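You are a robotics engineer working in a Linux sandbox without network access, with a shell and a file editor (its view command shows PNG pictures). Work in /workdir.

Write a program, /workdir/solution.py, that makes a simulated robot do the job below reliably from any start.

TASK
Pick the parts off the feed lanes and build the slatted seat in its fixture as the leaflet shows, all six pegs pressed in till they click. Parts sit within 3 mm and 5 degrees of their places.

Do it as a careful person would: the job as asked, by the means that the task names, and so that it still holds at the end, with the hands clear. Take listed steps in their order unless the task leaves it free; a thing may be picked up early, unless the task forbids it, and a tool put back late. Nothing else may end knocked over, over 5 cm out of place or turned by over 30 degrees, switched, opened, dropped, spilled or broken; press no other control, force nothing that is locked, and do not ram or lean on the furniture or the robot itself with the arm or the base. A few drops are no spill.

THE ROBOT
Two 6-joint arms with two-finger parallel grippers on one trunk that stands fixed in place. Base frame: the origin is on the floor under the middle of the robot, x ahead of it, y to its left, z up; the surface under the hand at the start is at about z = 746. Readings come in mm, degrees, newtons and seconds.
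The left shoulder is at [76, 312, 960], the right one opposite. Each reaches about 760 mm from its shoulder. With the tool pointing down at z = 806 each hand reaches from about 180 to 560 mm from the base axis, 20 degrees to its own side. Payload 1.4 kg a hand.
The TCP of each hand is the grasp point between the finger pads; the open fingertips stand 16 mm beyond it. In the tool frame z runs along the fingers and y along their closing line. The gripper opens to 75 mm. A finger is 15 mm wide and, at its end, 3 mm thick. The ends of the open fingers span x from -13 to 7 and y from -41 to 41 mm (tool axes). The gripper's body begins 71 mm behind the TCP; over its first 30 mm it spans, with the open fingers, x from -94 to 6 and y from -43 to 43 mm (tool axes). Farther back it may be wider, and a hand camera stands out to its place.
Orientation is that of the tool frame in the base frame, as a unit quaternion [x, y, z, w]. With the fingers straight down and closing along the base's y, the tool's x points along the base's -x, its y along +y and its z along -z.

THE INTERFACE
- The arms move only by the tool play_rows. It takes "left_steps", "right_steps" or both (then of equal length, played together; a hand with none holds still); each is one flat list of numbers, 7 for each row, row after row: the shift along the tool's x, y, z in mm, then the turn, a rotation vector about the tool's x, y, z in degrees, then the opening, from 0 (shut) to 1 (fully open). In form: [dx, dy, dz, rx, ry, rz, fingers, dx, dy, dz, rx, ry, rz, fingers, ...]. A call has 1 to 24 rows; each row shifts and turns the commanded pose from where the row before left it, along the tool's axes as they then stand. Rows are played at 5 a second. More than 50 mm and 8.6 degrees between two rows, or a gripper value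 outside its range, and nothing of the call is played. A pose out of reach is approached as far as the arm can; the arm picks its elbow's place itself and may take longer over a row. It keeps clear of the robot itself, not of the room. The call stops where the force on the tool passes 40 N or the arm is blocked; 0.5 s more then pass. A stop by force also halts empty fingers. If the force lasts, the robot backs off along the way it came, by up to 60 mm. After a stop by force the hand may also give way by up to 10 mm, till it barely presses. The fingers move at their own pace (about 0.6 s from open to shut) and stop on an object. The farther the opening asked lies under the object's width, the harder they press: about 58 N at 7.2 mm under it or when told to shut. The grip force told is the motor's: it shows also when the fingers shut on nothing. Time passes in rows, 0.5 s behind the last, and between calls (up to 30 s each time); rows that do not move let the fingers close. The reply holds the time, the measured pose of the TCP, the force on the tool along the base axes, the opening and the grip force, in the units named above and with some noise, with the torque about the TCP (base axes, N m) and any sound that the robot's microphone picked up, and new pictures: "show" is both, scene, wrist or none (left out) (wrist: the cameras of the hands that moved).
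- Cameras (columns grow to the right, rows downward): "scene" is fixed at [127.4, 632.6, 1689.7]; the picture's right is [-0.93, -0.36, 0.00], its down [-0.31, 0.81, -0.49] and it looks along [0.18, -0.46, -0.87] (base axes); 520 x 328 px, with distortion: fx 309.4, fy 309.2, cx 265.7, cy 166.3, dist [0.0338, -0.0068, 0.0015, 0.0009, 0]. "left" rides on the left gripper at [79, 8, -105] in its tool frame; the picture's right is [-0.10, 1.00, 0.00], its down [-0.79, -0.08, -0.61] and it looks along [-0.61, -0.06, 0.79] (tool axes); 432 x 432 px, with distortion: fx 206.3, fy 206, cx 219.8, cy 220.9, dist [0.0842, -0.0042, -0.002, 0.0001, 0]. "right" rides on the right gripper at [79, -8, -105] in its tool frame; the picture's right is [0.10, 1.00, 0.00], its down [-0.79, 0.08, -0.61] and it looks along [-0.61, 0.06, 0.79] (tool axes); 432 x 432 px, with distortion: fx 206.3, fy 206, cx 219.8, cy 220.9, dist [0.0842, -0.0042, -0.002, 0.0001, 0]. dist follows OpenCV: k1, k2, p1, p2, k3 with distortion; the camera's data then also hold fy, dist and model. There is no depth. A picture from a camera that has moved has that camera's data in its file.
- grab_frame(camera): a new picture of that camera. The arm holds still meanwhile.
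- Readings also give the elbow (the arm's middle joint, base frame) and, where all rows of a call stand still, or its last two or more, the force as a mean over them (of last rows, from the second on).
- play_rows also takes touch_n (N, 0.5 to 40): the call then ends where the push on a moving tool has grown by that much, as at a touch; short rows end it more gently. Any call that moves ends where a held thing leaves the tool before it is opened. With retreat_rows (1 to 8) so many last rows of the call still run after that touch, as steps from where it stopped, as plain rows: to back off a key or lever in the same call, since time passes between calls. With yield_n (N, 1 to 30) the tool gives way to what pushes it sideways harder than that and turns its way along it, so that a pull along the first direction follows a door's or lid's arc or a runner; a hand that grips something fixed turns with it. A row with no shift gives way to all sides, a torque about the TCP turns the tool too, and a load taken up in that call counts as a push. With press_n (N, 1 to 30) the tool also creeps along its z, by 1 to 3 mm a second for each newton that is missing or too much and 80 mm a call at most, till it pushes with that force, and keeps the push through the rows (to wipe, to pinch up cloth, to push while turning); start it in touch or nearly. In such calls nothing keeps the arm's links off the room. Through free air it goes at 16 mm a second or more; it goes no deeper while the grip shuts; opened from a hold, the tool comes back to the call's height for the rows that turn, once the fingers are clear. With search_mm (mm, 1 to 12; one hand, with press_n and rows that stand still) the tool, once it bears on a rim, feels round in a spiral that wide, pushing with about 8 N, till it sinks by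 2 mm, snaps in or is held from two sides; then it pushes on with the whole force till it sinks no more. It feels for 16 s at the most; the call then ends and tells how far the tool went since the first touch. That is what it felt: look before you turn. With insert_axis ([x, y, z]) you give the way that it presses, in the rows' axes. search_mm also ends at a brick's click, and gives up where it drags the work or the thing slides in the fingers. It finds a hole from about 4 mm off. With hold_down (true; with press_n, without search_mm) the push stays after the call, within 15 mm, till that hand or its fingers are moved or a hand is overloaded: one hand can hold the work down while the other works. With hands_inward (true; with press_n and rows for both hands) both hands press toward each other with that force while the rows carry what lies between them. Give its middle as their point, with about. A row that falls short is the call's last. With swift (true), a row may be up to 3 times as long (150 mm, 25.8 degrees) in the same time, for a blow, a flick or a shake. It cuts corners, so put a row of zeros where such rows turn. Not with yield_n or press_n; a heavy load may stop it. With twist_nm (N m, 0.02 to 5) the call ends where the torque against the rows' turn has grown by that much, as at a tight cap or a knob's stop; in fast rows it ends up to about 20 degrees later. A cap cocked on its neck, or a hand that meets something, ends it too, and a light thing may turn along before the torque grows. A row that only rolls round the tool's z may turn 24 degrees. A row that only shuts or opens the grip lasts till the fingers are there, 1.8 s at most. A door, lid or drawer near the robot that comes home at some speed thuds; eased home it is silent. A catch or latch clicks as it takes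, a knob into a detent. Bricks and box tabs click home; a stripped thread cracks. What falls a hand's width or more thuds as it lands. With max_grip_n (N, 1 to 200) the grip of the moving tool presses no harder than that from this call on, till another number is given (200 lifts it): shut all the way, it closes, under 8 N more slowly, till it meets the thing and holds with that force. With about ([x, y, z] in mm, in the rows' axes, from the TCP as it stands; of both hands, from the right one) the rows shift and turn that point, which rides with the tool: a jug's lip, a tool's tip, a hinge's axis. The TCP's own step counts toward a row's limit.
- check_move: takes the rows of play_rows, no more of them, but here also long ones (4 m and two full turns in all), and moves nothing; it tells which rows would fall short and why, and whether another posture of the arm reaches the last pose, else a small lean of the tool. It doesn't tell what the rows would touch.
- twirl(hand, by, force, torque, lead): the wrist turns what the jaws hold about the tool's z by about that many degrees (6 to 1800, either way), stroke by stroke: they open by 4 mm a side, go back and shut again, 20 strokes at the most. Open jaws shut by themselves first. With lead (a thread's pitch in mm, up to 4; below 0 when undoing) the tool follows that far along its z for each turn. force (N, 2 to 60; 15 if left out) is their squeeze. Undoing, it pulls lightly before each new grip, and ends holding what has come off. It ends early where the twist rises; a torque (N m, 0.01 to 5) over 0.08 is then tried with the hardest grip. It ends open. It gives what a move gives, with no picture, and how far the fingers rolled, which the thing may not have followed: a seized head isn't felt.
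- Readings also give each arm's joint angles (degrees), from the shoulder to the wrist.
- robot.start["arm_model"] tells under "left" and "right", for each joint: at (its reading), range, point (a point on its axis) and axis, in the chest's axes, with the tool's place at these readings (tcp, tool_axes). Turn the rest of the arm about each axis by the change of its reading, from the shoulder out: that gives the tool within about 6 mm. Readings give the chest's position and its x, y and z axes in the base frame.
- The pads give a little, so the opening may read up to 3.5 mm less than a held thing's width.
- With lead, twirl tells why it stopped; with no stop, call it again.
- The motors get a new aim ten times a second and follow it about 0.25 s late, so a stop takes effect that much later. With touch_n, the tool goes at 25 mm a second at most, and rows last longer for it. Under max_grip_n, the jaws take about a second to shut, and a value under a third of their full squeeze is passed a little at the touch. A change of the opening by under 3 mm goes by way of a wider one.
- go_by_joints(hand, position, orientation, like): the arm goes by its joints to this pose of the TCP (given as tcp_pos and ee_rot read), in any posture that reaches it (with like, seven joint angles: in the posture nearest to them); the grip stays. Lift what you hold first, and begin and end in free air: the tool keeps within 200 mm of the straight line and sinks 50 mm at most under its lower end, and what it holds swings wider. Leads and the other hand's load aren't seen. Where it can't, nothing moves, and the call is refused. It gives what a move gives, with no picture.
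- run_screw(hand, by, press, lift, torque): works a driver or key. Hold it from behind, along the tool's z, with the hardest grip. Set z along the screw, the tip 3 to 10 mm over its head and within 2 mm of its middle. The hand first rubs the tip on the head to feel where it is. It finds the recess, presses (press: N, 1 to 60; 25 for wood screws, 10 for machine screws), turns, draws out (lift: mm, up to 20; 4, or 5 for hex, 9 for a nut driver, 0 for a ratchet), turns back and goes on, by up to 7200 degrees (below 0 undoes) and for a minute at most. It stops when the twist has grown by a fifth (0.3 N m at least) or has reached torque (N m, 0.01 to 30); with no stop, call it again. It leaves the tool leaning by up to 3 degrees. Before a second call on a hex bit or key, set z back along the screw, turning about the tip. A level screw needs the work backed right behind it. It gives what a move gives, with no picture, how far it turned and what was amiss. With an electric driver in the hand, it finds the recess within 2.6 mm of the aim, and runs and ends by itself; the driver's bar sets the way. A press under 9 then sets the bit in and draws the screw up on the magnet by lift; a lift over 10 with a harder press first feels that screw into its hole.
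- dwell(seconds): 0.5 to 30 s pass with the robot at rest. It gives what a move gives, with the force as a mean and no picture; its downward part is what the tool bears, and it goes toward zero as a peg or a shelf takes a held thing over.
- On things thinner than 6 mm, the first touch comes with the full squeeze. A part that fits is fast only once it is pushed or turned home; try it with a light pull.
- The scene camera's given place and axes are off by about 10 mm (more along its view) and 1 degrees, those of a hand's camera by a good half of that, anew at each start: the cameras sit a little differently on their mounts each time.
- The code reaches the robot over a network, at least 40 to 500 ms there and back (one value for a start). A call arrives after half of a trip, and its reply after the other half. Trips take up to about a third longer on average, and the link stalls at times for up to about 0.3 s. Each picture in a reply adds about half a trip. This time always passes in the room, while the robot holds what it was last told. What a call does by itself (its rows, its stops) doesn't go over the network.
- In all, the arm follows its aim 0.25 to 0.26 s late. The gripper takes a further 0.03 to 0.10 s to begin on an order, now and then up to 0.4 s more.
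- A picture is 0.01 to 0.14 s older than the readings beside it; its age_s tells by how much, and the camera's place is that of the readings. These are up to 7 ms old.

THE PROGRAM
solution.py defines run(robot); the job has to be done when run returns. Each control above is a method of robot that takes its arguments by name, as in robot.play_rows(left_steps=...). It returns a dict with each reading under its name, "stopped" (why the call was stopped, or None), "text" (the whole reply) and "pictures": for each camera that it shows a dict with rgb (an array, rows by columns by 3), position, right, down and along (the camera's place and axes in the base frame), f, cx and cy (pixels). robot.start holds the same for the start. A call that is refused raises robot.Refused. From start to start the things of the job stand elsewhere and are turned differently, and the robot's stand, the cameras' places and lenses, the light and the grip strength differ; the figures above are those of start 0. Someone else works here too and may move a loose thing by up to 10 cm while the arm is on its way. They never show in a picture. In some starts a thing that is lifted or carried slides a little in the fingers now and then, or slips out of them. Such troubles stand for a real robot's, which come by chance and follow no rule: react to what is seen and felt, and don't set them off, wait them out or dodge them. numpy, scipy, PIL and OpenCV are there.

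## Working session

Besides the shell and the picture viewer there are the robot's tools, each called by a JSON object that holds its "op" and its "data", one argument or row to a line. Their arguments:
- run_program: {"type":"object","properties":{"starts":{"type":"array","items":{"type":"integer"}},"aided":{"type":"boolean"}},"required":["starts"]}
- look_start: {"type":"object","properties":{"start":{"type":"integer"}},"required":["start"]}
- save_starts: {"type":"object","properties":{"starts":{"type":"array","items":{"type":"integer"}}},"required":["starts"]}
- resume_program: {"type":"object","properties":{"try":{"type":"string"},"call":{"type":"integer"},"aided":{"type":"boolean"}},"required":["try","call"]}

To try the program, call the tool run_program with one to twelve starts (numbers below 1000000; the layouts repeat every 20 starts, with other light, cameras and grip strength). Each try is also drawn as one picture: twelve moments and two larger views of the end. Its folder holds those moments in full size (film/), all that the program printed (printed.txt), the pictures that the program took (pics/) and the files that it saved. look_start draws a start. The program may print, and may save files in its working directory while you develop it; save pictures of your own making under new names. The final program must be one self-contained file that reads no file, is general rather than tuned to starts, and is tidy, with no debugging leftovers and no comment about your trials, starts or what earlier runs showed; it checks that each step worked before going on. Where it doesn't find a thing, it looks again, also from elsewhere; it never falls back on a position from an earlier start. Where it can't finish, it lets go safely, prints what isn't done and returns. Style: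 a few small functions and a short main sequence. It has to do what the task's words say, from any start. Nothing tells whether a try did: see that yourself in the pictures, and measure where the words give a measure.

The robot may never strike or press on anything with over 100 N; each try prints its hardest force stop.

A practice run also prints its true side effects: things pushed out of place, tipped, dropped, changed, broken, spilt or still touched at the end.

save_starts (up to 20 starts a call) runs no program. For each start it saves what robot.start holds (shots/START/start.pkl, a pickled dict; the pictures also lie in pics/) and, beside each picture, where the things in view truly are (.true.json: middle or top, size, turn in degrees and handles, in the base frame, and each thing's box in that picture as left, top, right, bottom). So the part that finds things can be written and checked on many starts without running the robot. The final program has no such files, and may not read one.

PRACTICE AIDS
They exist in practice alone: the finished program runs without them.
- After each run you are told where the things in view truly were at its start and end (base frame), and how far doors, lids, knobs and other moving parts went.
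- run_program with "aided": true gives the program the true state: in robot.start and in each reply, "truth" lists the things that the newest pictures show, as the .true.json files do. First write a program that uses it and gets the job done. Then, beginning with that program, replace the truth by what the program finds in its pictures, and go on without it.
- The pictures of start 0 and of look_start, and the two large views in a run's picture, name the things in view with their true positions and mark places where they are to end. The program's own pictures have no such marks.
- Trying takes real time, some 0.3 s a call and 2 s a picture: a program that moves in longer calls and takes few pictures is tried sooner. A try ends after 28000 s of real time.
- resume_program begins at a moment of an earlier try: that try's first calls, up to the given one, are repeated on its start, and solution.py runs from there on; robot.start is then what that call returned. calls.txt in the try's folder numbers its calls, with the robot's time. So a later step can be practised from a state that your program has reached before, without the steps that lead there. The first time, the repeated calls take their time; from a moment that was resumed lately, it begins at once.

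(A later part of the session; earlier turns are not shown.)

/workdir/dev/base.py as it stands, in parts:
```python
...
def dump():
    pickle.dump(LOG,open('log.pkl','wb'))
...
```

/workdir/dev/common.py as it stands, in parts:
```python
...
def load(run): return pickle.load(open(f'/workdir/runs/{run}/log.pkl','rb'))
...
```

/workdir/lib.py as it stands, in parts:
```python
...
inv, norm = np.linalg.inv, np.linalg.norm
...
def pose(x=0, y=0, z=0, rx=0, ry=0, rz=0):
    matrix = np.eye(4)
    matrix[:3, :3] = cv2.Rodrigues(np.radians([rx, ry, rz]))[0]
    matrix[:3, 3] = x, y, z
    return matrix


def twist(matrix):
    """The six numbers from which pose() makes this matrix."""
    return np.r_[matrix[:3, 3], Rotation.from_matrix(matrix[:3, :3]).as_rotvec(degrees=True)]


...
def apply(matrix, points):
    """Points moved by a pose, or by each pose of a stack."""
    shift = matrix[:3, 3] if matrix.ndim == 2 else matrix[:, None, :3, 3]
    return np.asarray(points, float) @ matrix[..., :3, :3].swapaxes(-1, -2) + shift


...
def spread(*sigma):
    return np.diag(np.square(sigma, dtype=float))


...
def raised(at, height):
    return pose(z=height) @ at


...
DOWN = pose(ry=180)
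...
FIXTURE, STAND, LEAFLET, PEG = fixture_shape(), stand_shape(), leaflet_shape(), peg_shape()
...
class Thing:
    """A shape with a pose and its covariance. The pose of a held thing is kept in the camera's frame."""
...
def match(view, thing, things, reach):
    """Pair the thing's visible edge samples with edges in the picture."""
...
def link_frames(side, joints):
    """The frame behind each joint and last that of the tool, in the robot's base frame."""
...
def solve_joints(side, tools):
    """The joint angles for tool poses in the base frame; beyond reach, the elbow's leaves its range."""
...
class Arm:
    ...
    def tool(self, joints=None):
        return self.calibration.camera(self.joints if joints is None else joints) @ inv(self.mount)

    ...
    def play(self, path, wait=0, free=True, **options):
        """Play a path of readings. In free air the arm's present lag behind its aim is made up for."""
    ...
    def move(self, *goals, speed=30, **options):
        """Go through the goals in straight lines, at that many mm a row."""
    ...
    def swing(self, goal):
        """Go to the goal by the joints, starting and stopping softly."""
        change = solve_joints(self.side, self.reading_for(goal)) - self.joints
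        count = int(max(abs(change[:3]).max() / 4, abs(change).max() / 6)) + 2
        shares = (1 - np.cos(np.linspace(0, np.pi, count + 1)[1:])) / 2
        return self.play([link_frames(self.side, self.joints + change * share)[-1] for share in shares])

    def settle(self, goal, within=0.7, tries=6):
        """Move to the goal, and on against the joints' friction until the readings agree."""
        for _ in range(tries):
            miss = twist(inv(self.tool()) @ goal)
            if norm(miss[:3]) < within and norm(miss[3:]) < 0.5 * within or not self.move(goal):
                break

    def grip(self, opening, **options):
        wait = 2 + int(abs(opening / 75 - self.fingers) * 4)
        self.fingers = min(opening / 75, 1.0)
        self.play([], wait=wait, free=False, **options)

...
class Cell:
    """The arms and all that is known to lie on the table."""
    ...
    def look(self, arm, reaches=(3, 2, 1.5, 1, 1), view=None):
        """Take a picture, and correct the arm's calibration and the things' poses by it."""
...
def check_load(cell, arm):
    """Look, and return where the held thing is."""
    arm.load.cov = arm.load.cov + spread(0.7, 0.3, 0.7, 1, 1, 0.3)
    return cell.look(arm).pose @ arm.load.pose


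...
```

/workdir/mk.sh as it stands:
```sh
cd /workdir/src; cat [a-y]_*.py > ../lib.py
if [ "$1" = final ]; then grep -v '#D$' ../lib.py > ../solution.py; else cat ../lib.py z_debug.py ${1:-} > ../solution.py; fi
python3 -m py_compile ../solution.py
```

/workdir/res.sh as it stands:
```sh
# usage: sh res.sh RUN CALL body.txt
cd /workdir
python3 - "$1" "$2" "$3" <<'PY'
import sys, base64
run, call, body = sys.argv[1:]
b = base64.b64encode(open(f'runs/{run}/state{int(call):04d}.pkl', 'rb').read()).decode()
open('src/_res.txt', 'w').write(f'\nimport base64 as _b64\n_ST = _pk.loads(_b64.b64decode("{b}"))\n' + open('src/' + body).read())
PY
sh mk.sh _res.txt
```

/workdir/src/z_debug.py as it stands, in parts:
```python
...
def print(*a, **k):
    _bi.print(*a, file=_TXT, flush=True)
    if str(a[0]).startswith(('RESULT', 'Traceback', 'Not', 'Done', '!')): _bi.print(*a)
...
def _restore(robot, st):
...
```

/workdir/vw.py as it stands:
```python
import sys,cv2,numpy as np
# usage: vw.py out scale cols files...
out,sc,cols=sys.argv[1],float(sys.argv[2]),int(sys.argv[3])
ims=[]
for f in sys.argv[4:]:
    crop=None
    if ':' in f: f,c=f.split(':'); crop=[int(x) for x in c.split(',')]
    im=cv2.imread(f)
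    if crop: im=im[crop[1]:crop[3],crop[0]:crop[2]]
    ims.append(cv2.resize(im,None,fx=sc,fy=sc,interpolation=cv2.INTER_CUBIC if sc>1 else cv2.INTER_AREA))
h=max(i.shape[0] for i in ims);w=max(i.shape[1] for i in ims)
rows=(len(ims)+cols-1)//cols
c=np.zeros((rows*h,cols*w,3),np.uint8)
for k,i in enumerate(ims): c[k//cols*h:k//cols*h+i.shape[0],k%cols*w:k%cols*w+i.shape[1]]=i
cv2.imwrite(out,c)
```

{"op": "resume_program", "data": {
  "try": "015_start11",
  "call": 496
}}

```text
start 11: the program ran to its end; ended at 789 s after 9 calls; force stops 0; side effects: seat side1 is still touched; seat peg4 is still touched; picture: runs/016_start11/film.png
truly, at the start (base frame, mm): pale seat slat middle [430.0, 528.0, 791.0], turned 0.0 degrees; brown seat slat middle [430.0, 393.0, 791.0], turned 0.0 degrees; pale seat slat middle [430.0, -209.0, 791.0], turned 0.0 degrees; brown seat slat middle [430.0, -344.0, 791.0], turned 0.0 degrees; pale seat slat middle [430.0, 258.0, 791.0], turned 0.0 degrees; square side rail middle [430.0, 317.0, 789.0], turned 0.0 degrees; square side rail middle [430.0, -150.0, 789.0], turned 0.0 degrees; flat cross rail middle [430.0, 457.0, 788.0], turned 0.0 degrees; flat cross rail middle [430.0, -280.0, 788.0], turned 0.0 degrees; brown peg middle [675.0, 380.0, 762.0], turned 154.0 degrees; brown peg middle [668.0, -90.0, 766.0], turned 99.0 degrees; brown peg middle [615.0, -2.0, 762.0], turned 101.0 degrees; brown peg middle [594.0, 68.0, 762.0], turned -136.0 degrees; brown peg middle [731.0, -185.0, 762.0], turned 63.0 degrees; brown peg middle [658.0, -157.0, 762.0], turned 138.0 degrees
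truly, at the end (base frame, mm): pale seat slat middle [430.0, 50.0, 759.0], turned -90.0 degrees; brown seat slat middle [488.0, 50.0, 759.0], turned -90.0 degrees; pale seat slat middle [314.0, 50.0, 759.0], turned 90.0 degrees; brown seat slat middle [372.0, 50.0, 759.0], turned 90.0 degrees; pale seat slat middle [546.0, 50.0, 759.0], turned -90.0 degrees; square side rail middle [430.0, 140.0, 777.0], turned 0.0 degrees; square side rail middle [430.0, -40.0, 777.0], turned 0.0 degrees; flat cross rail middle [546.0, 50.0, 782.0], turned -90.0 degrees; flat cross rail middle [314.0, 50.0, 782.0], turned 90.0 degrees; brown peg middle [675.0, 380.0, 762.0], turned 154.0 degrees; brown peg middle [668.0, -90.0, 766.0], turned 99.0 degrees; brown peg middle [615.0, -2.0, 762.0], turned 101.0 degrees; brown peg middle [431.0, 140.0, 788.0], turned -126.0 degrees; brown peg middle [731.0, -185.0, 762.0], turned 63.0 degrees; brown peg middle [658.0, -157.0, 762.0], turned 138.0 degrees; leaflet middle [809.0, 95.0, 873.0], turned -87.0 degrees
RESULT start [ 0.07  0.01 37.31]
RESULT searched [ 0.9  -0.31 14.33] [-0.6 -0.5  1. ]
RESULT pressed 15 [ 1.12 -0.31 11.66] [-3.7  2.2 11.9] 16.5 th: 40.9
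right_grip_force: 0.1
right_joint angles: [-22.7, 1.1, 0.0, 104.4, 71.8, 91.4, -23.7]
right_elbow: [83.0, -309.9, 1224.0]
left joints allow a turn about the tool's z of: [160.0, -80.0]
chest position: [-0.2, -0.2, 959.9]
chest axes: [[1.0, 0.0, 0.0003], [0.0, 1.0, 0.0], [-0.0003, 0.0, 1.0]]
RESULT seen [ 1.16  0.09 13.16] [  -1.84   -0.01    6.5    -0.49 -152.79   -1.19]
RESULT pressed 20 [1.24 0.09 8.49] [-7.4  1.4 18.9] 16.5 th: 40.9
right_grip_force: 0.0
right_joint angles: [-22.7, 1.1, 0.0, 104.4, 71.8, 91.4, -23.7]
right_elbow: [83.0, -309.9, 1224.0]
left joints allow a turn about the tool's z of: [160.0, -80.0]
chest position: [-0.4, -0.2, 959.9]
chest axes: [[1.0, 0.0, 0.0005], [0.0, 1.0, 0.0], [-0.0005, 0.0, 1.0]]
RESULT seen [ 1.24 -0.17  8.82] [  -1.86    0.04    6.49   -0.46 -152.74   -1.07]
RESULT pressed 25 [ 1.3  -0.53  8.47] [-10.9   3.1  26.9] 16.5 th: 40.9
right_grip_force: 0.0
right_joint angles: [-22.7, 1.1, 0.0, 104.4, 71.8, 91.4, -23.7]
right_elbow: [83.0, -309.9, 1224.0]
left joints allow a turn about the tool's z of: [160.0, -80.0]
chest position: [-0.5, -0.2, 959.9]
chest axes: [[1.0, 0.0, 0.0006], [0.0, 1.0, 0.0], [-0.0006, 0.0, 1.0]]
RESULT seen [ 1.49 -0.21  8.63] [  -1.89    0.08    6.52   -0.43 -152.62   -0.98]
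RESULT pressed 30 [ 0.69 -0.17  7.08] [-13.5   3.3  30.8] 16.5 9
right_grip_force: 0.2
right_joint angles: [-22.7, 1.1, 0.0, 104.4, 71.8, 91.4, -23.7]
right_elbow: [83.0, -309.9, 1224.0]
left joints allow a turn about the tool's z of: [160.0, -80.0]
chest position: [-0.9, -0.1, 960.0]
chest axes: [[1.0, 0.0, 0.0008], [0.0, 1.0, 0.0001], [-0.0008, -0.0001, 1.0]]
RESULT seen [ 1.49 -0.23  8.51] [  -1.88    0.11    6.55   -0.42 -152.53   -0.93]
```

```bash
cd /workdir; cat runs/016_start11/trace.txt | grep call | cut -c1-400; ls runs/016_start11 runs/016_start11/film; python3 - <<'EOF'
import json,glob
for f in sorted(glob.glob('shots/11/pics/*.true.json'))[:1]:
    d=json.load(open(f))
    print(f); print(json.dumps(d)[:3000])
EOF
```

```text
  [call 497 t=776.0] the left tool went since the first touch: [-0.2, 0.0, -7.0] | stopped in row 2 (left hand): it sank and bears again, or is held from two sides; the commanded pose is now the measured one
runs/016_start11:
calls.txt
film
film.png
log.pkl
look001.jpg
look002.jpg
look003.jpg
look004.jpg
pics
printed.txt
solution.py
trace.txt

runs/016_start11/film:
00_0s.png
01_45s.png
02_72s.png
03_116s.png
04_144s.png
05_198s.png
06_250s.png
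07_348s.png
08_430s.png
09_596s.png
10_698s.png
11_789s.png
shots/11/pics/000_left.true.json
{"time_s": 0.0, "things": [{"name": "pale seat slat", "centre": [430.0, 528.0, 791.0], "size": [280.0, 42.0, 18.0], "yaw": 0.0, "tilt": 45, "foot_top_z": [770.0, 812.0], "box": [233, 160, 262, 284]}, {"name": "brown seat slat", "centre": [430.0, 393.0, 791.0], "size": [280.0, 42.0, 18.0], "yaw": 0.0, "tilt": 45, "foot_top_z": [770.0, 812.0], "box": [148, 168, 202, 288]}, {"name": "pale seat slat", "centre": [430.0, -209.0, 791.0], "size": [280.0, 42.0, 18.0], "yaw": 0.0, "tilt": 45, "foot_top_z": [770.0, 812.0]}, {"name": "brown seat slat", "centre": [430.0, -344.0, 791.0], "size": [280.0, 42.0, 18.0], "yaw": 0.0, "tilt": 45, "foot_top_z": [770.0, 812.0]}, {"name": "pale seat slat", "centre": [430.0, 258.0, 791.0], "size": [280.0, 42.0, 18.0], "yaw": 0.0, "tilt": 45, "foot_top_z": [770.0, 812.0], "box": [64, 174, 117, 245]}, {"name": "square side rail", "centre": [430.0, 317.0, 789.0], "size": [274.0, 27.0, 28.0], "yaw": 0.0, "tilt": 45, "foot_top_z": [770.0, 809.0], "box": [100, 172, 170, 288]}, {"name": "square side rail", "centre": [430.0, -150.0, 789.0], "size": [274.0, 27.0, 28.0], "yaw": 0.0, "tilt": 45, "foot_top_z": [770.0, 809.0]}, {"name": "flat cross rail", "centre": [430.0, 457.0, 788.0], "size": [262.0, 32.0, 19.0], "yaw": 0.0, "tilt": 45, "foot_top_z": [770.0, 806.0], "box": [191, 169, 227, 281]}, {"name": "flat cross rail", "centre": [430.0, -280.0, 788.0], "size": [262.0, 32.0, 19.0], "yaw": 0.0, "tilt": 45, "foot_top_z": [770.0, 806.0]}, {"name": "brown peg", "centre": [675.0, 380.0, 762.0], "size": [18.0, 18.0, 45.0], "yaw": 154.0, "tilt": 0, "foot_top_z": [740.0, 785.0], "box": [193, 299, 200, 303]}, {"name": "brown peg", "centre": [668.0, -90.0, 766.0], "size":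 [18.0, 18.0, 45.0], "yaw": 99.0, "tilt": 1, "foot_top_z": [744.0, 789.0], "box": [18, 309, 29, 317]}, {"name": "brown peg", "centre": [615.0, -2.0, 762.0], "size": [18.0, 18.0, 45.0], "yaw": 101.0, "tilt": 0, "foot_top_z": [740.0, 785.0], "box": [40, 284, 57, 302]}, {"name": "brown peg", "centre": [594.0, 68.0, 762.0], "size": [18.0, 18.0, 45.0], "yaw": -136.0, "tilt": 0, "foot_top_z": [740.0, 785.0]}, {"name": "brown peg", "centre": [731.0, -185.0, 762.0], "size": [18.0, 18.0, 45.0], "yaw": 63.0, "tilt": 0, "foot_top_z": [740.0, 785.0], "box": [1, 311, 19, 329]}, {"name": "brown peg", "centre": [658.0, -157.0, 762.0], "size": [18.0, 18.0, 45.0], "yaw": 138.0, "tilt": 0, "foot_top_z": [740.0, 785.0], "box": [-2, 297, 10, 315]}]}
```

```bash
cd /workdir; cat > src/x_peg1.txt <<'EOF'
def _main(robot):
    cell = _restore(robot, _ST)
    arm = cell.arms[1]
    slot = pose(0, 90, 46)
    believed = lambda: (arm.tool() @ arm.mount @ arm.load.pose)[:3, 3] - slot[:3, 3]
    axis = lambda: (inv(arm.tool())[:3, :3] @ [0, 0, -1]).tolist()
    print("RESULT start", believed())
    arm.play([], wait=2, free=False, press_n=20, search_mm=4, insert_axis=axis())
    print("RESULT searched", believed(), arm.force)
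    arm.aim, arm.lag = arm.reading, np.eye(4)
    now = check_load(cell, arm)
    print("RESULT seen", now[:3, 3] - slot[:3, 3])
    arm.grip(30)
    peg, arm.load = Thing("peg", PEG, now, spread(1, 1, 2, 1, 1, 0.01)), None
    cell.placed.append(peg)
    arm.move(raised(arm.tool(), 35), speed=7)
    cell.look(arm)
    print("RESULT released", twist(inv(slot) @ peg.pose))
    arm.grip(0)
    turn = pose(0, 0, 0, *twist(arm.tool())[3:])
    tips = apply(turn, [[6.5, 0, 16.2], [-6.3, 0, 14.9]])
    low = tips[tips[:, 2].argmin()]
    at = lambda h: pose(*(peg.pose[:3, 3] + [0, 0, 5 + h] - low)) @ turn
    arm.settle(at(6), 0.8, 4)
    cell.look(arm)
    tip = lambda: arm.tool()[:3, 3] + low - [0, 90, 51]
    print("RESULT over", tip(), twist(inv(slot) @ peg.pose))
    for n in (10, 15, 20, 25, 30):
        arm.play([], wait=8, free=False, press_n=n, insert_axis=axis())
        arm.aim, arm.lag = arm.reading, np.eye(4)
        print("RESULT pressed", n, tip(), arm.force, 'click' in arm.reply['text'])
    arm.move(raised(arm.tool(), 35), speed=7)
    arm.grip(50)
    peg.cov = spread(1, 1, 5, 1, 1, 0.01)
    cell.look(arm, (6, 5, 4, 3, 2, 1.5, 1))
    print("RESULT end", twist(inv(slot) @ peg.pose))
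EOF
sh res.sh 015_start11 496 x_peg1.txt
```

```text
(no output)
```

{"op": "resume_program", "data": {
  "try": "015_start11",
  "call": 496
}}

```text
start 11: the program ran to its end; ended at 803 s after 18 calls; force stops 1, the hardest at 40 N; side effects: none; picture: runs/017_start11/film.png
truly, at the start (base frame, mm): pale seat slat middle [430.0, 528.0, 791.0], turned 0.0 degrees; brown seat slat middle [430.0, 393.0, 791.0], turned 0.0 degrees; pale seat slat middle [430.0, -209.0, 791.0], turned 0.0 degrees; brown seat slat middle [430.0, -344.0, 791.0], turned 0.0 degrees; pale seat slat middle [430.0, 258.0, 791.0], turned 0.0 degrees; square side rail middle [430.0, 317.0, 789.0], turned 0.0 degrees; square side rail middle [430.0, -150.0, 789.0], turned 0.0 degrees; flat cross rail middle [430.0, 457.0, 788.0], turned 0.0 degrees; flat cross rail middle [430.0, -280.0, 788.0], turned 0.0 degrees; brown peg middle [675.0, 380.0, 762.0], turned 154.0 degrees; brown peg middle [668.0, -90.0, 766.0], turned 99.0 degrees; brown peg middle [615.0, -2.0, 762.0], turned 101.0 degrees; brown peg middle [594.0, 68.0, 762.0], turned -136.0 degrees; brown peg middle [731.0, -185.0, 762.0], turned 63.0 degrees; brown peg middle [658.0, -157.0, 762.0], turned 138.0 degrees
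truly, at the end (base frame, mm): pale seat slat middle [430.0, 50.0, 759.0], turned -90.0 degrees; brown seat slat middle [488.0, 50.0, 759.0], turned -90.0 degrees; pale seat slat middle [314.0, 50.0, 759.0], turned 90.0 degrees; brown seat slat middle [372.0, 50.0, 759.0], turned 90.0 degrees; pale seat slat middle [546.0, 50.0, 759.0], turned -90.0 degrees; square side rail middle [430.0, 140.0, 777.0], turned 0.0 degrees; square side rail middle [430.0, -40.0, 777.0], turned 0.0 degrees; flat cross rail middle [546.0, 50.0, 781.0], turned -90.0 degrees; flat cross rail middle [314.0, 50.0, 781.0], turned 90.0 degrees; brown peg middle [675.0, 380.0, 762.0], turned 154.0 degrees; brown peg middle [668.0, -90.0, 766.0], turned 99.0 degrees; brown peg middle [615.0, -2.0, 762.0], turned 101.0 degrees; brown peg middle [430.0, 140.0, 787.0], turned -126.0 degrees; brown peg middle [731.0, -185.0, 762.0], turned 63.0 degrees; brown peg middle [658.0, -157.0, 762.0], turned 138.0 degrees; leaflet middle [809.0, 95.0, 873.0], turned -87.0 degrees
RESULT start [ 0.07  0.01 37.31]
RESULT searched [-0.13 -0.87  8.71] [-0.2 -0.4  0.1]
RESULT seen [ 0.36 -0.07  8.87]
RESULT released [ 0.53  0.17  8.22  0.38 -1.62  9.58]
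RESULT over [ 0.98 -0.7  14.28] [ 0.75  0.21  8.02  0.36 -1.66  9.58]
RESULT pressed 10 [ 5.72 -2.84  9.62] [-2.7  0.1  6.8] False
RESULT pressed 15 [15.85 -6.99 -9.87] [-2.8  0.8 11.6] False
RESULT pressed 20 [ 15.94  -7.19 -10.87] [-7.1  2.2 19.1] False
RESULT pressed 25 [ 15.93  -7.09 -11.39] [-9.2  1.5 25.3] False
RESULT pressed 30 [18.01 -8.74 -9.08] [-1.5  1.   3.5] False
RESULT end [ 0.72  0.17  5.98  0.29 -1.85  9.58]
```

```bash
cd /workdir; cat > src/x_peg1.txt <<'EOF'
def _main(robot):
    cell = _restore(robot, _ST)
    arm = cell.arms[1]
    slot = pose(0, 90, 46)
    believed = lambda: (arm.tool() @ arm.mount @ arm.load.pose)[:3, 3] - slot[:3, 3]
    axis = lambda: (inv(arm.tool())[:3, :3] @ [0, 0, -1]).tolist()
    print("RESULT start", believed())
    arm.play([], wait=2, free=False, press_n=20, search_mm=4, insert_axis=axis())
    print("RESULT searched", believed(), arm.force)
    arm.aim, arm.lag = arm.reading, np.eye(4)
    now = check_load(cell, arm)
    print("RESULT seen", now[:3, 3] - slot[:3, 3])
    arm.grip(26)
    print("RESULT opened", believed())
    arm.settle(raised(arm.tool(), 9.5), 0.7, 4)
    print("RESULT raised", believed())
    arm.grip(0)
    arm.load.pose = inv(arm.tool() @ arm.mount) @ now
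    print("RESULT shut", arm.opening, twist(arm.mount @ arm.load.pose))
    print("RESULT seen", check_load(cell, arm)[:3, 3] - slot[:3, 3], twist(arm.mount @ arm.load.pose))
    for n in (10, 15, 20, 25, 30):
        arm.play([], wait=8, free=False, press_n=n, insert_axis=axis())
        arm.aim, arm.lag = arm.reading, np.eye(4)
        print("RESULT pressed", n, believed(), arm.force, arm.opening, 'click' in arm.reply['text'])
        print("RESULT seen", check_load(cell, arm)[:3, 3] - slot[:3, 3], twist(arm.mount @ arm.load.pose))
    arm.grip(30)
    arm.load = None
    arm.move(raised(arm.tool(), 35), speed=7)
EOF
sh res.sh 015_start11 496 x_peg1.txt
```

```text
(no output)
```

{"op": "resume_program", "data": {
  "try": "015_start11",
  "call": 496
}}

```text
start 11: the program ran to its end; ended at 804 s after 21 calls; force stops 1, the hardest at 40 N; side effects: none; picture: runs/018_start11/film.png
truly, at the start (base frame, mm): pale seat slat middle [430.0, 528.0, 791.0], turned 0.0 degrees; brown seat slat middle [430.0, 393.0, 791.0], turned 0.0 degrees; pale seat slat middle [430.0, -209.0, 791.0], turned 0.0 degrees; brown seat slat middle [430.0, -344.0, 791.0], turned 0.0 degrees; pale seat slat middle [430.0, 258.0, 791.0], turned 0.0 degrees; square side rail middle [430.0, 317.0, 789.0], turned 0.0 degrees; square side rail middle [430.0, -150.0, 789.0], turned 0.0 degrees; flat cross rail middle [430.0, 457.0, 788.0], turned 0.0 degrees; flat cross rail middle [430.0, -280.0, 788.0], turned 0.0 degrees; brown peg middle [675.0, 380.0, 762.0], turned 154.0 degrees; brown peg middle [668.0, -90.0, 766.0], turned 99.0 degrees; brown peg middle [615.0, -2.0, 762.0], turned 101.0 degrees; brown peg middle [594.0, 68.0, 762.0], turned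 -136.0 degrees; brown peg middle [731.0, -185.0, 762.0], turned 63.0 degrees; brown peg middle [658.0, -157.0, 762.0], turned 138.0 degrees
truly, at the end (base frame, mm): pale seat slat middle [430.0, 50.0, 759.0], turned -90.0 degrees; brown seat slat middle [488.0, 50.0, 759.0], turned -90.0 degrees; pale seat slat middle [314.0, 50.0, 759.0], turned 90.0 degrees; brown seat slat middle [372.0, 50.0, 759.0], turned 90.0 degrees; pale seat slat middle [546.0, 50.0, 759.0], turned -90.0 degrees; square side rail middle [430.0, 140.0, 777.0], turned 0.0 degrees; square side rail middle [430.0, -40.0, 777.0], turned 0.0 degrees; flat cross rail middle [546.0, 50.0, 781.0], turned -90.0 degrees; flat cross rail middle [314.0, 50.0, 781.0], turned 90.0 degrees; brown peg middle [675.0, 380.0, 762.0], turned 154.0 degrees; brown peg middle [668.0, -90.0, 766.0], turned 99.0 degrees; brown peg middle [615.0, -2.0, 762.0], turned 101.0 degrees; brown peg middle [431.0, 140.0, 780.0], turned -127.0 degrees; brown peg middle [731.0, -185.0, 762.0], turned 63.0 degrees; brown peg middle [658.0, -157.0, 762.0], turned 138.0 degrees; leaflet middle [809.0, 95.0, 873.0], turned -87.0 degrees
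RESULT start [ 0.07  0.01 37.31]
RESULT searched [-0.52 -1.18  8.71] [ 0.  -0.6 -0.8]
RESULT seen [0.2  0.03 8.84]
RESULT opened [1.09 0.36 9.73]
RESULT raised [ 2.58 -0.72 21.01]
RESULT shut 16.5 [   5.9     0.59   15.99   -0.32 -152.19   -0.89]
RESULT seen [ 0.16 -0.35  8.62] [   6.3     0.23   15.85   -0.19 -152.28   -0.38]
RESULT pressed 10 [0.47 0.53 7.64] [-1.8 -0.2  7. ] 16.5 False
RESULT seen [ 0.14 -0.47  8.16] [   6.41    0.11   15.77   -0.08 -152.41    0.08]
RESULT pressed 15 [ 0.35 -0.56  0.11] [-5.3  1.  11.3] 16.5 False
RESULT seen [ 0.55 -0.49  0.41] [   6.42    0.03   15.77   -0.07 -152.43    0.13]
RESULT pressed 20 [ 1.02 -0.42 -1.13] [-7.9  1.8 20.4] 16.5 False
RESULT seen [ 0.87 -0.57 -0.4 ] [   6.39    0.01   15.83   -0.08 -152.5     0.07]
RESULT pressed 25 [ 1.26 -0.75 -1.14] [-10.    1.8  25.5] 16.5 False
RESULT seen [ 1.14 -0.56 -0.61] [   6.35   -0.01   15.91   -0.09 -152.56    0.01]
RESULT pressed 30 [ 0.81 -0.55 -2.19] [-12.3   3.1  29.1] 16.5 False
RESULT seen [ 1.44 -0.42 -0.79] [   6.31   -0.05   15.97   -0.12 -152.6    -0.09]
```

```bash
cd /workdir; grep call runs/018_start11/trace.txt | cut -c1-400
```

```text
  [call 497 t=776.2] the left tool went since the first touch: [-1.1, -0.2, -12.2] | stopped in row 2 (left hand): it sank and bears again, or is held from two sides; the commanded pose is now the measured one
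  [call 508 t=790.3] heard: snap
  [call 517 t=804.1] stops so far: 1, the hardest at 40 N | stopped in row 2 (left hand): the force on the tool passed its limit at 40 N (the readings are from after the stop); the commanded pose is now the measured one
```

```bash
cd /workdir; ls -l --time-style=full-iso runs/01[678]_start11/{solution.py,trace.txt,film.png,look001.jpg}; grep call runs/017_start11/trace.txt | cut -c1-400; tail -25 runs/018_start11/calls.txt; python3 vw.py v/a.png 1 3 runs/018_start11/look00{1,2,4,7}.jpg runs/018_start11/film/11*.png
```

```text
-rw-r--r-- 1 agent agent 1454696 1970-01-01 00:00:00.000000000 +0000 runs/016_start11/film.png
-rw-r--r-- 1 agent agent  169898 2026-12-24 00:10:37.158741615 +0000 runs/016_start11/look001.jpg
-rw-r--r-- 1 agent agent   96831 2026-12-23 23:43:42.416304916 +0000 runs/016_start11/solution.py
-rw-r--r-- 1 agent agent    2937 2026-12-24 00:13:05.298734962 +0000 runs/016_start11/trace.txt
-rw-r--r-- 1 agent agent  892091 1970-01-01 00:00:00.000000000 +0000 runs/017_start11/film.png
-rw-r--r-- 1 agent agent  165524 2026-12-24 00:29:23.854691016 +0000 runs/017_start11/look001.jpg
-rw-r--r-- 1 agent agent   97739 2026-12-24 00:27:39.177415543 +0000 runs/017_start11/solution.py
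-rw-r--r-- 1 agent agent    2015 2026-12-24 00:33:02.878681180 +0000 runs/017_start11/trace.txt
-rw-r--r-- 1 agent agent  890789 1970-01-01 00:00:00.000000000 +0000 runs/018_start11/film.png
-rw-r--r-- 1 agent agent  164333 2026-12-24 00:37:03.705123870 +0000 runs/018_start11/look001.jpg
-rw-r--r-- 1 agent agent   97489 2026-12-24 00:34:55.959613155 +0000 runs/018_start11/solution.py
-rw-r--r-- 1 agent agent    3054 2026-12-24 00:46:08.336085026 +0000 runs/018_start11/trace.txt
  [call 497 t=776.3] the left tool went since the first touch: [-0.9, -0.3, -12.3] | stopped in row 2 (left hand): it sank and bears again, or is held from two sides; the commanded pose is now the measured one
  [call 511 t=798.4] stops so far: 1, the hardest at 40 N | stopped in row 8 (left hand): the force on the tool passed its limit at 40 N (the readings are from after the stop); the commanded pose is now the measured one
  [call 512 t=800.4] stops so far: 1, the hardest at 40 N
  [call 513 t=802.3] stops so far: 1, the hardest at 40 N
493 767.9 s play_rows
494 768.8 s play_rows
495 769.7 s play_rows
496 770.6 s play_rows
497 776.2 s play_rows
498 776.5 s grab_frame
499 778.7 s play_rows
500 779.6 s play_rows
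501 780.6 s play_rows
502 781.5 s play_rows
503 782.5 s play_rows
504 784.0 s play_rows
505 784.2 s grab_frame
506 787.2 s play_rows
507 787.5 s grab_frame
508 790.3 s play_rows
509 790.6 s grab_frame
510 793.6 s play_rows
511 793.9 s grab_frame
512 796.9 s play_rows
513 797.1 s grab_frame
514 800.2 s play_rows
515 800.4 s grab_frame
516 803.1 s play_rows
517 804.1 s play_rows
```

View /workdir/v/a.png

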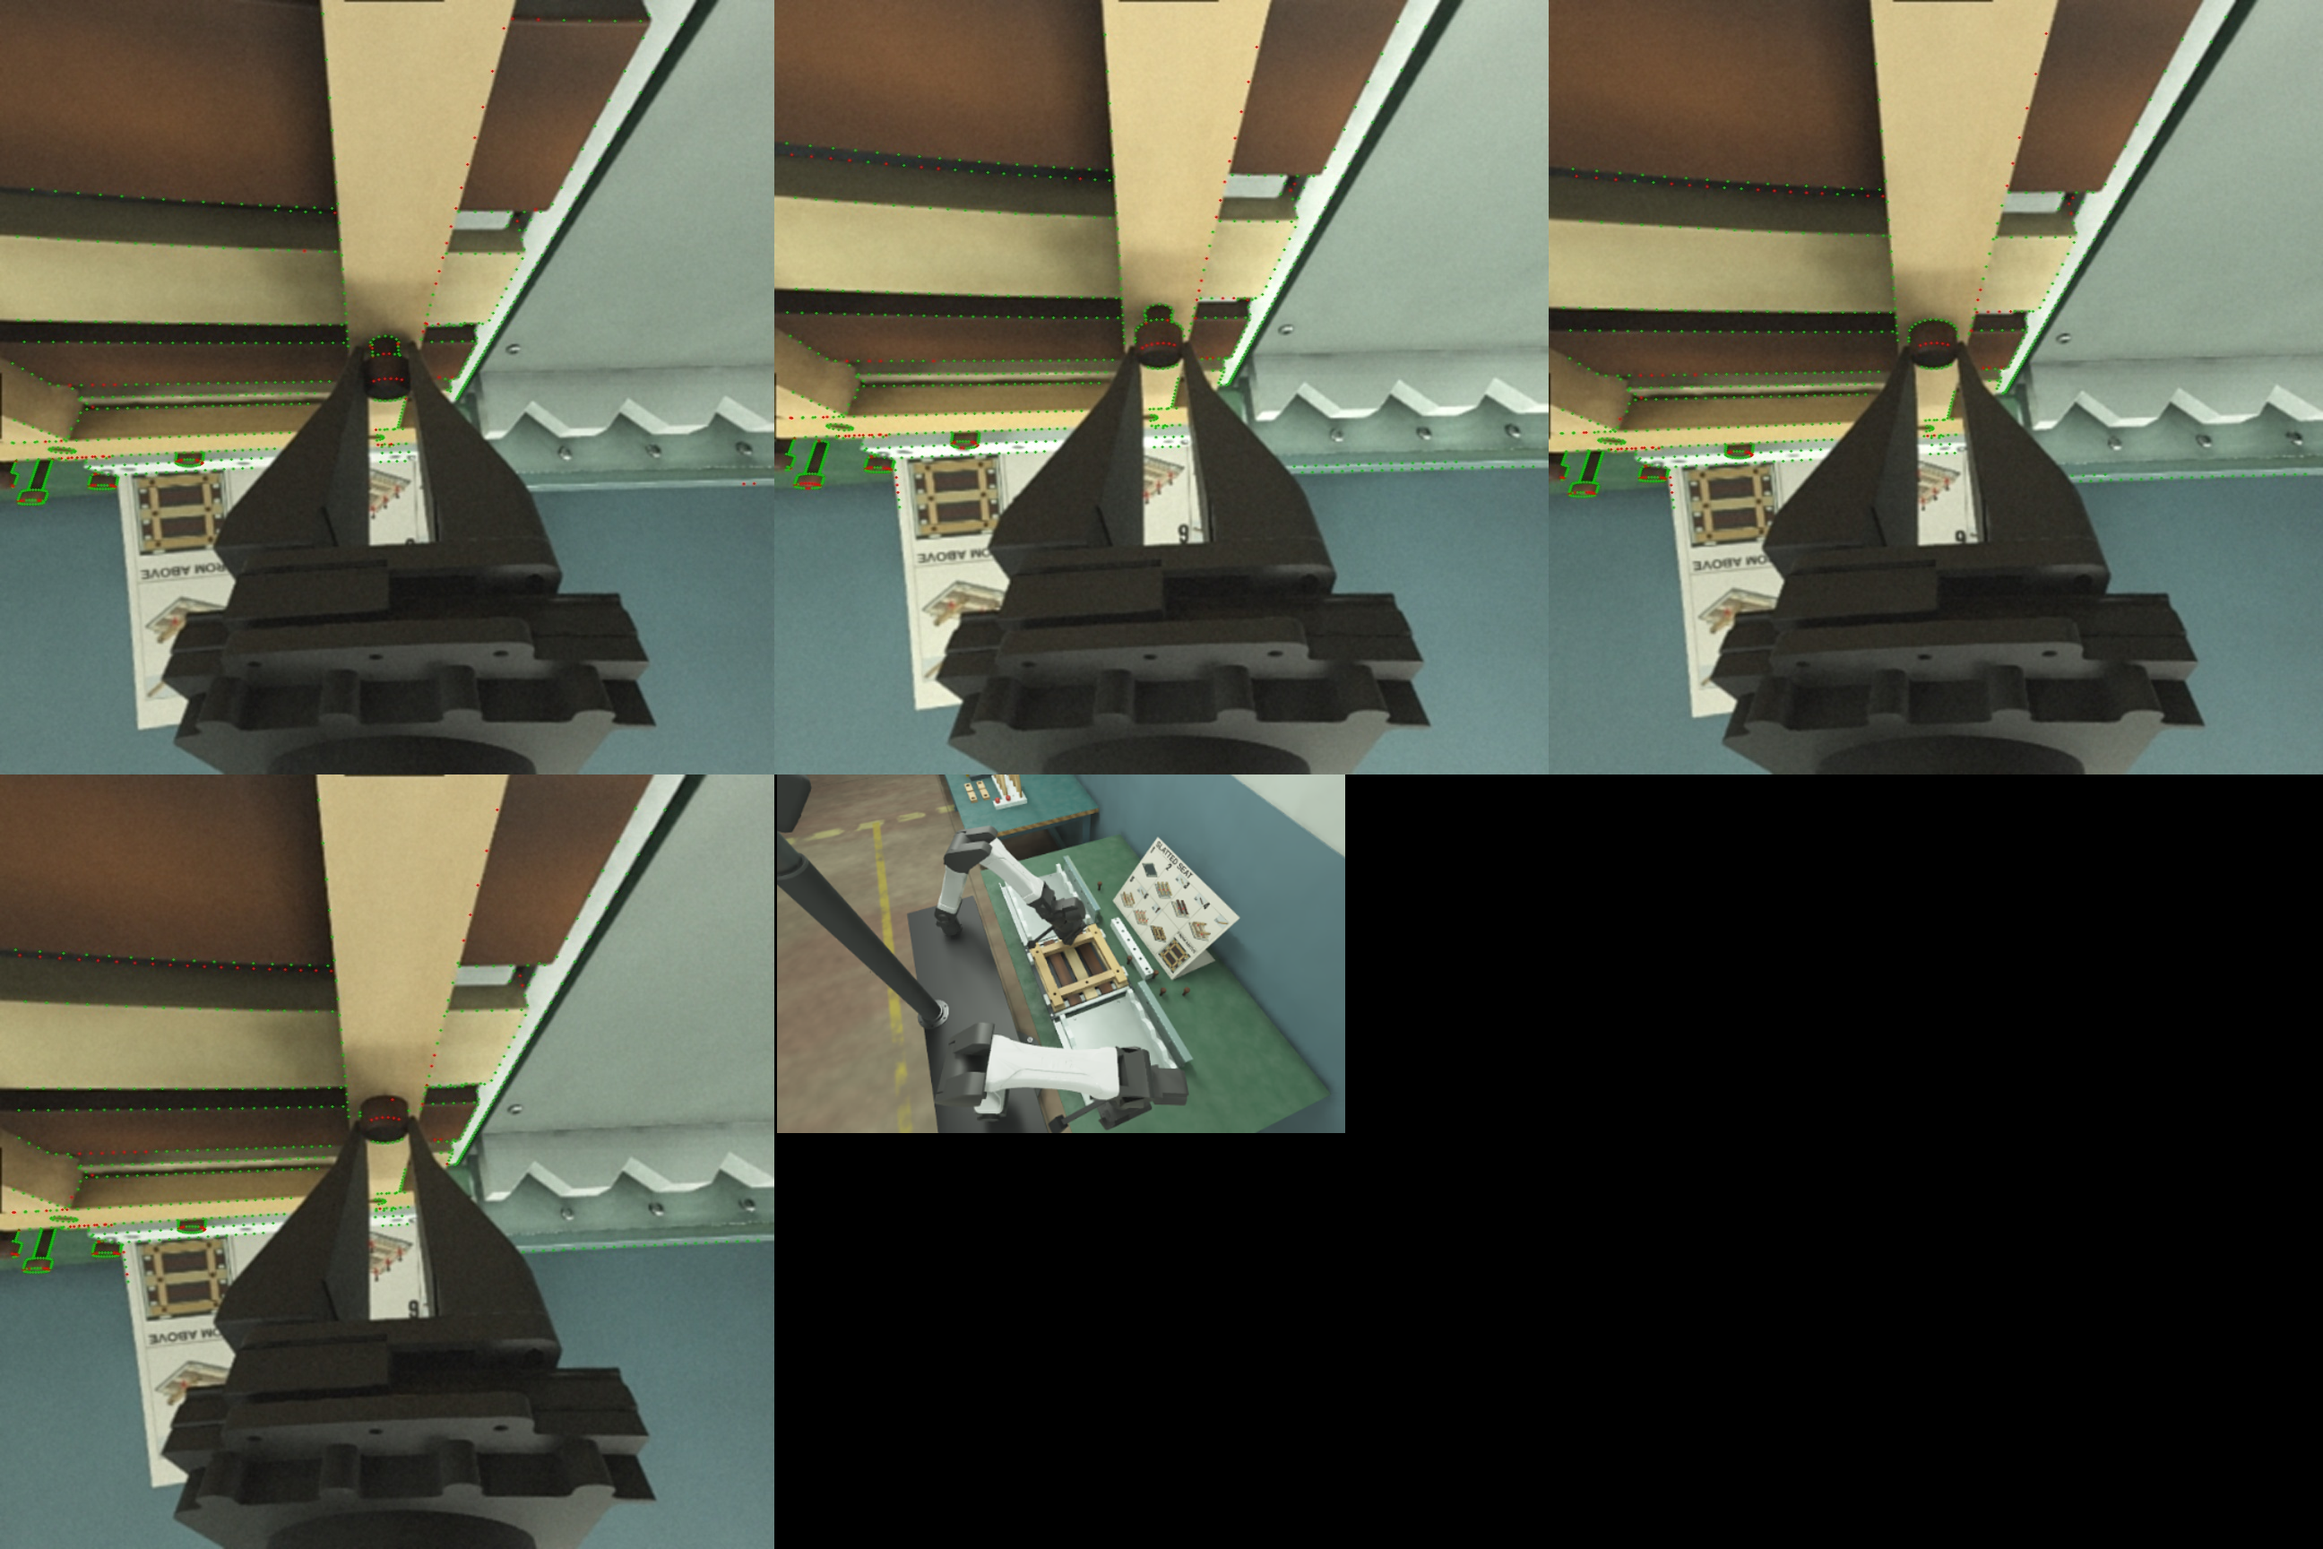

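```bash
cd /workdir; nproc; uptime; for r in 016 017 018; do ls -l --time-style=full-iso runs/${r}_start11/look*.jpg | awk '{print $7, $9}'; done; ls -l --time-style=full-iso runs/015_start11/{solution.py,look001.jpg,state*.pkl,look09*.jpg,trace.txt} | awk '{print $7, $9}' | sort
```

```text
2
 00:47:25 up  5:01,  0 users,  load average: 0.12, 0.05, 0.01
00:10:37.158741615 runs/016_start11/look001.jpg
00:11:43.722738625 runs/016_start11/look002.jpg
00:12:28.410893027 runs/016_start11/look003.jpg
00:13:05.298734962 runs/016_start11/look004.jpg
00:29:23.854691016 runs/017_start11/look001.jpg
00:29:43.240373364 runs/017_start11/look002.jpg
00:29:48.242689921 runs/017_start11/look003.jpg
00:33:02.876934338 runs/017_start11/look004.jpg
00:37:03.705123870 runs/018_start11/look001.jpg
00:37:41.272791220 runs/018_start11/look002.jpg
00:39:10.278664680 runs/018_start11/look003.jpg
00:40:58.254659831 runs/018_start11/look004.jpg
00:42:15.530656361 runs/018_start11/look005.jpg
00:43:30.402652998 runs/018_start11/look006.jpg
00:45:10.667083186 runs/018_start11/look007.jpg
22:07:11.586825794 runs/015_start11/solution.py
22:07:31.019073318 runs/015_start11/look001.jpg
22:08:30.251550282 runs/015_start11/state0041.pkl
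22:09:29.768357832 runs/015_start11/state0081.pkl
22:10:40.313399469 runs/015_start11/state0126.pkl
22:11:35.788076086 runs/015_start11/state0168.pkl
22:12:53.780317285 runs/015_start11/state0210.pkl
22:14:42.751784541 runs/015_start11/state0278.pkl
22:15:55.111050680 runs/015_start11/state0317.pkl
22:19:50.879940168 runs/015_start11/state0376.pkl
22:23:06.704453811 runs/015_start11/state0417.pkl
22:29:31.973338227 runs/015_start11/state0457.pkl
22:30:16.846024682 runs/015_start11/look090.jpg
22:30:51.789888513 runs/015_start11/look091.jpg
22:31:37.537155519 runs/015_start11/state0496.pkl
22:33:20.119917494 runs/015_start11/look092.jpg
22:33:20.119917494 runs/015_start11/trace.txt
```

```bash
cd /workdir; for d in runs/*; do echo "$d $(ls -l --time-style=full-iso $d/look001.jpg 2>/dev/null | awk '{print substr($7,1,8)}') $(ls -l --time-style=full-iso $d/trace.txt 2>/dev/null| awk '{print substr($7,1,8)}') $(tail -1 $d/calls.txt)"; done; ps aux --sort=-%cpu | head -8 | cut -c1-200; free -g
```

```text
runs/002_start1   
runs/003_start0   17 23.6 s play_rows
runs/004_start0   42 80.9 s play_rows
runs/005_start1   92 99.2 s grab_frame
runs/006_start0 20:16:33  24 53.2 s play_rows
runs/006_start1 20:16:33  24 54.0 s play_rows
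runs/006_start8 20:16:44  26 66.7 s play_rows
runs/007_start1 20:21:45  167 208.5 s grab_frame
runs/008_start1 20:31:07 20:50:40 462 557.2 s grab_frame
runs/009_start0 20:59:13 21:32:21 556 643.7 s grab_frame
runs/009_start1 20:59:36 21:32:41 583 757.0 s grab_frame
runs/009_start2 20:59:12 21:29:27 569 678.6 s grab_frame
runs/010_start0  21:36:29 15 27.4 s grab_frame
runs/011_start0  21:37:56 11 21.2 s grab_frame
runs/012_start11 21:44:37 21:45:58 32 87.1 s play_rows
runs/012_start13  21:45:37 10 46.4 s grab_frame
runs/012_start16 21:45:13 21:46:18 32 81.6 s play_rows
runs/012_start2 21:44:41 21:46:03 32 79.0 s play_rows
runs/012_start3 21:44:39 21:46:06 32 85.7 s play_rows
runs/012_start4 21:45:12 21:46:25 32 86.3 s play_rows
runs/012_start7 21:45:00 21:46:07 32 87.0 s play_rows
runs/012_start8 21:45:17 21:46:26 33 94.6 s play_rows
runs/014_start8 22:02:25 22:03:20 44 85.0 s grab_frame
runs/015_start11 22:07:31 22:33:20 498 775.5 s grab_frame
runs/016_start11 00:10:37 00:13:05 505 788.3 s grab_frame
runs/017_start11 00:29:23 00:33:02 514 802.6 s grab_frame
runs/018_start11 00:37:03 00:46:08 517 804.1 s play_rows
USER       PID %CPU %MEM    VSZ   RSS TTY      STAT START   TIME COMMAND
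agent     4314  5.5  0.0   5840  3092 ?        S    00:47   0:00 bash /dev/fd/3
root      3734  0.3  0.0      0     0 ?        I    Dec23   0:13 [kdamond.0]
root         1  0.2  0.3  65728 13316 ?        S<Ll Dec23   0:52 /process_api --firecracker-init --addr 0.0.0.0:2024 --max-ws-buffer-size 32768 --block-local-connections --log-vsock-port 5002 --contro
root      4146  0.0  0.0      0     0 ?        I    00:46   0:00 [kworker/1:1-events]
root      4095  0.0  0.0      0     0 ?        I    00:27   0:00 [kworker/0:0-virtio_vsock]
root      3958  0.0  0.0      0     0 ?        I    00:15   0:00 [kworker/1:3-cgroup_pidlist_destroy]
               total        used        free      shared  buff/cache   available
Mem:               3           0           3           0           0           3
Swap:              0           0           0tail: cannot open 'runs/002_start1/calls.txt' for reading: No such file or directory
```

```bash
cd /workdir; python3 - <<'EOF'
import os,re,glob
d='runs/015_start11'
prev=None
for l in open(d+'/trace.txt'):
    m=re.match(r'\s+look(\d+) (\w+) t=([\d.]+) c=(\d+)',l)
    if m:
        t=os.path.getmtime(f'{d}/look{int(m[1]):03d}.jpg')
        if prev and int(m[1])>15: print(m[1],m[2][0],'calls',int(m[4])-prev[2],'sim %.1f real %.0f'%(float(m[3])-prev[1],t-prev[0]), end=' | ')
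        prev=(t,float(m[3]),int(m[4]))
    elif l.startswith(('==','placed','relaxed','! retry')): print('<'+l[:18].strip()+'>', end='\n' if l.startswith('==') else ' ')
EOF
```

```text
16 l calls 3 sim 3.0 real 3 | <== checkpoint 41 p>
17 r calls 6 sim 17.6 real 17 | 18 r calls 3 sim 2.9 real 3 | 19 r calls 6 sim 6.9 real 7 | 20 r calls 6 sim 10.1 real 10 | 21 r calls 3 sim 2.4 real 3 | 22 r calls 12 sim 22.2 real 22 | <relaxed [ 0.26 -0.> 23 r calls 4 sim 5.0 real 4 | <placed pale slat [> <== checkpoint 81 p>
24 l calls 5 sim 12.0 real 7 | 25 l calls 4 sim 3.7 real 3 | 26 l calls 11 sim 11.7 real 10 | 27 l calls 5 sim 9.2 real 11 | 28 l calls 4 sim 3.5 real 5 | 29 l calls 12 sim 22.7 real 29 | <relaxed [ 0.29  0.> 30 l calls 4 sim 5.0 real 4 | <placed pale slat [> <== checkpoint 126>
31 l calls 6 sim 10.7 real 6 | 32 l calls 3 sim 2.6 real 3 | 33 l calls 8 sim 8.6 real 7 | 34 l calls 6 sim 9.9 real 10 | 35 l calls 3 sim 2.4 real 3 | 36 l calls 12 sim 21.8 real 22 | <relaxed [ 0.4   0.> 37 l calls 4 sim 5.1 real 5 | <placed pale slat [> <== checkpoint 168>
38 r calls 6 sim 12.0 real 8 | 39 r calls 4 sim 3.9 real 4 | 40 r calls 9 sim 10.1 real 10 | 41 r calls 4 sim 8.3 real 12 | 42 r calls 4 sim 3.5 real 6 | 43 r calls 11 sim 22.0 real 33 | <relaxed [-0.04 -0.> 44 r calls 4 sim 5.0 real 5 | <placed brown slat> <== checkpoint 210>
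45 l calls 6 sim 11.2 real 9 | 46 l calls 3 sim 2.7 real 3 | 47 l calls 11 sim 12.1 real 11 | 48 l calls 6 sim 9.6 real 10 | 49 l calls 4 sim 3.5 real 6 | 50 l calls 12 sim 22.2 real 25 | <relaxed [ 0.11  0.> <! retry brown slat> 51 l calls 5 sim 5.6 real 8 | 52 l calls 4 sim 3.4 real 5 | 53 l calls 12 sim 22.4 real 27 | <relaxed [ 0.03  0.> 54 l calls 5 sim 5.0 real 5 | <placed brown slat> <== checkpoint 278>
55 r calls 6 sim 11.5 real 8 | 56 r calls 3 sim 3.1 real 2 | 57 r calls 8 sim 9.0 real 9 | 58 r calls 4 sim 5.8 real 9 | 59 r calls 3 sim 2.5 real 4 | 60 r calls 11 sim 22.0 real 34 | <relaxed [-0.14 -0.> 61 r calls 4 sim 4.7 real 5 | <placed side rail [> <== checkpoint 317>
62 l calls 6 sim 10.9 real 7 | 63 l calls 3 sim 2.6 real 2 | 64 l calls 10 sim 10.5 real 10 | 65 l calls 5 sim 6.2 real 8 | 66 l calls 2 sim 1.6 real 3 | 67 l calls 10 sim 20.9 real 76 | <relaxed [ 0.09 -1.> <! retry side rail> 68 l calls 3 sim 3.8 real 8 | 69 l calls 4 sim 3.5 real 5 | 70 l calls 12 sim 22.5 real 108 | <relaxed [ 0.33 -0.> 71 l calls 4 sim 4.9 real 9 | <placed side rail [> <== checkpoint 376>
72 r calls 4 sim 8.4 real 6 | 73 r calls 2 sim 2.1 real 2 | 74 r calls 11 sim 12.0 real 11 | 75 r calls 5 sim 9.3 real 12 | 76 r calls 3 sim 2.7 real 4 | 77 r calls 12 sim 21.9 real 147 | <relaxed [ 0.23 -0.> 78 r calls 4 sim 5.0 real 13 | <placed cross rail> <== checkpoint 417>
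79 l calls 4 sim 10.2 real 10 | 80 l calls 3 sim 2.7 real 3 | 81 l calls 9 sim 9.7 real 13 | 82 l calls 5 sim 9.1 real 18 | 83 l calls 3 sim 2.9 real 8 | 84 l calls 12 sim 24.1 real 321 | <relaxed [-0.28  0.> 85 l calls 4 sim 5.4 real 12 | <placed cross rail> <== checkpoint 457>
86 l calls 4 sim 15.6 real 17 | 87 l calls 4 sim 4.0 real 4 | 88 l calls 12 sim 12.9 real 11 | 89 l calls 6 sim 8.8 real 9 | 90 l calls 4 sim 3.5 real 4 | 91 l calls 5 sim 4.5 real 35 | <== checkpoint 496>
92 l calls 6 sim 9.1 real 148 | 
```

```bash
cd /workdir; cat > src/x_fric.txt <<'EOF'
def _main(robot):
    cell = Cell(robot)
    rng = np.random.default_rng(1)
    out = []
    for arm in cell.arms:
        for goal in (pose(330, 200 * arm.side, 930) @ DOWN, pose(590, 100 * arm.side, 900) @ DOWN @ pose(ry=-30)):
            out.append((arm.name, 'start', solve_joints(arm.side, arm.aim), arm.joints, arm.force))
            arm.swing(goal)
            centre = solve_joints(arm.side, arm.aim)
            q = centre.copy()
            out.append((arm.name, 'swung', solve_joints(arm.side, arm.aim), arm.joints, arm.force))
            for k in range(26):
                q = centre + (q - centre) * 0.8 + rng.normal(size=6) * [0.5, 0.5, 0.5, 1, 1, 1] * (2 if k % 5 == 0 else 0.7)
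                arm.lag = np.eye(4)
                arm.play([link_frames(arm.side, q)[-1]], free=False)
                out.append((arm.name, 'step', solve_joints(arm.side, arm.aim), arm.joints, arm.force))
                if k % 5 == 0:
                    arm.play([], wait=1, free=False)
                    out.append((arm.name, 'wait', solve_joints(arm.side, arm.aim), arm.joints, arm.force))
        arm.swing(pose(270, 400 * arm.side, 970) @ DOWN)
    _pk.dump(out, open('fric.pkl', 'wb'))
EOF
sh mk.sh x_fric.txt; (timeout 150 top -b -d 15 -w 160 | grep -A8 "^%Cpu" > /tmp/top.log 2>&1 &)
```

```text
(no output)
```

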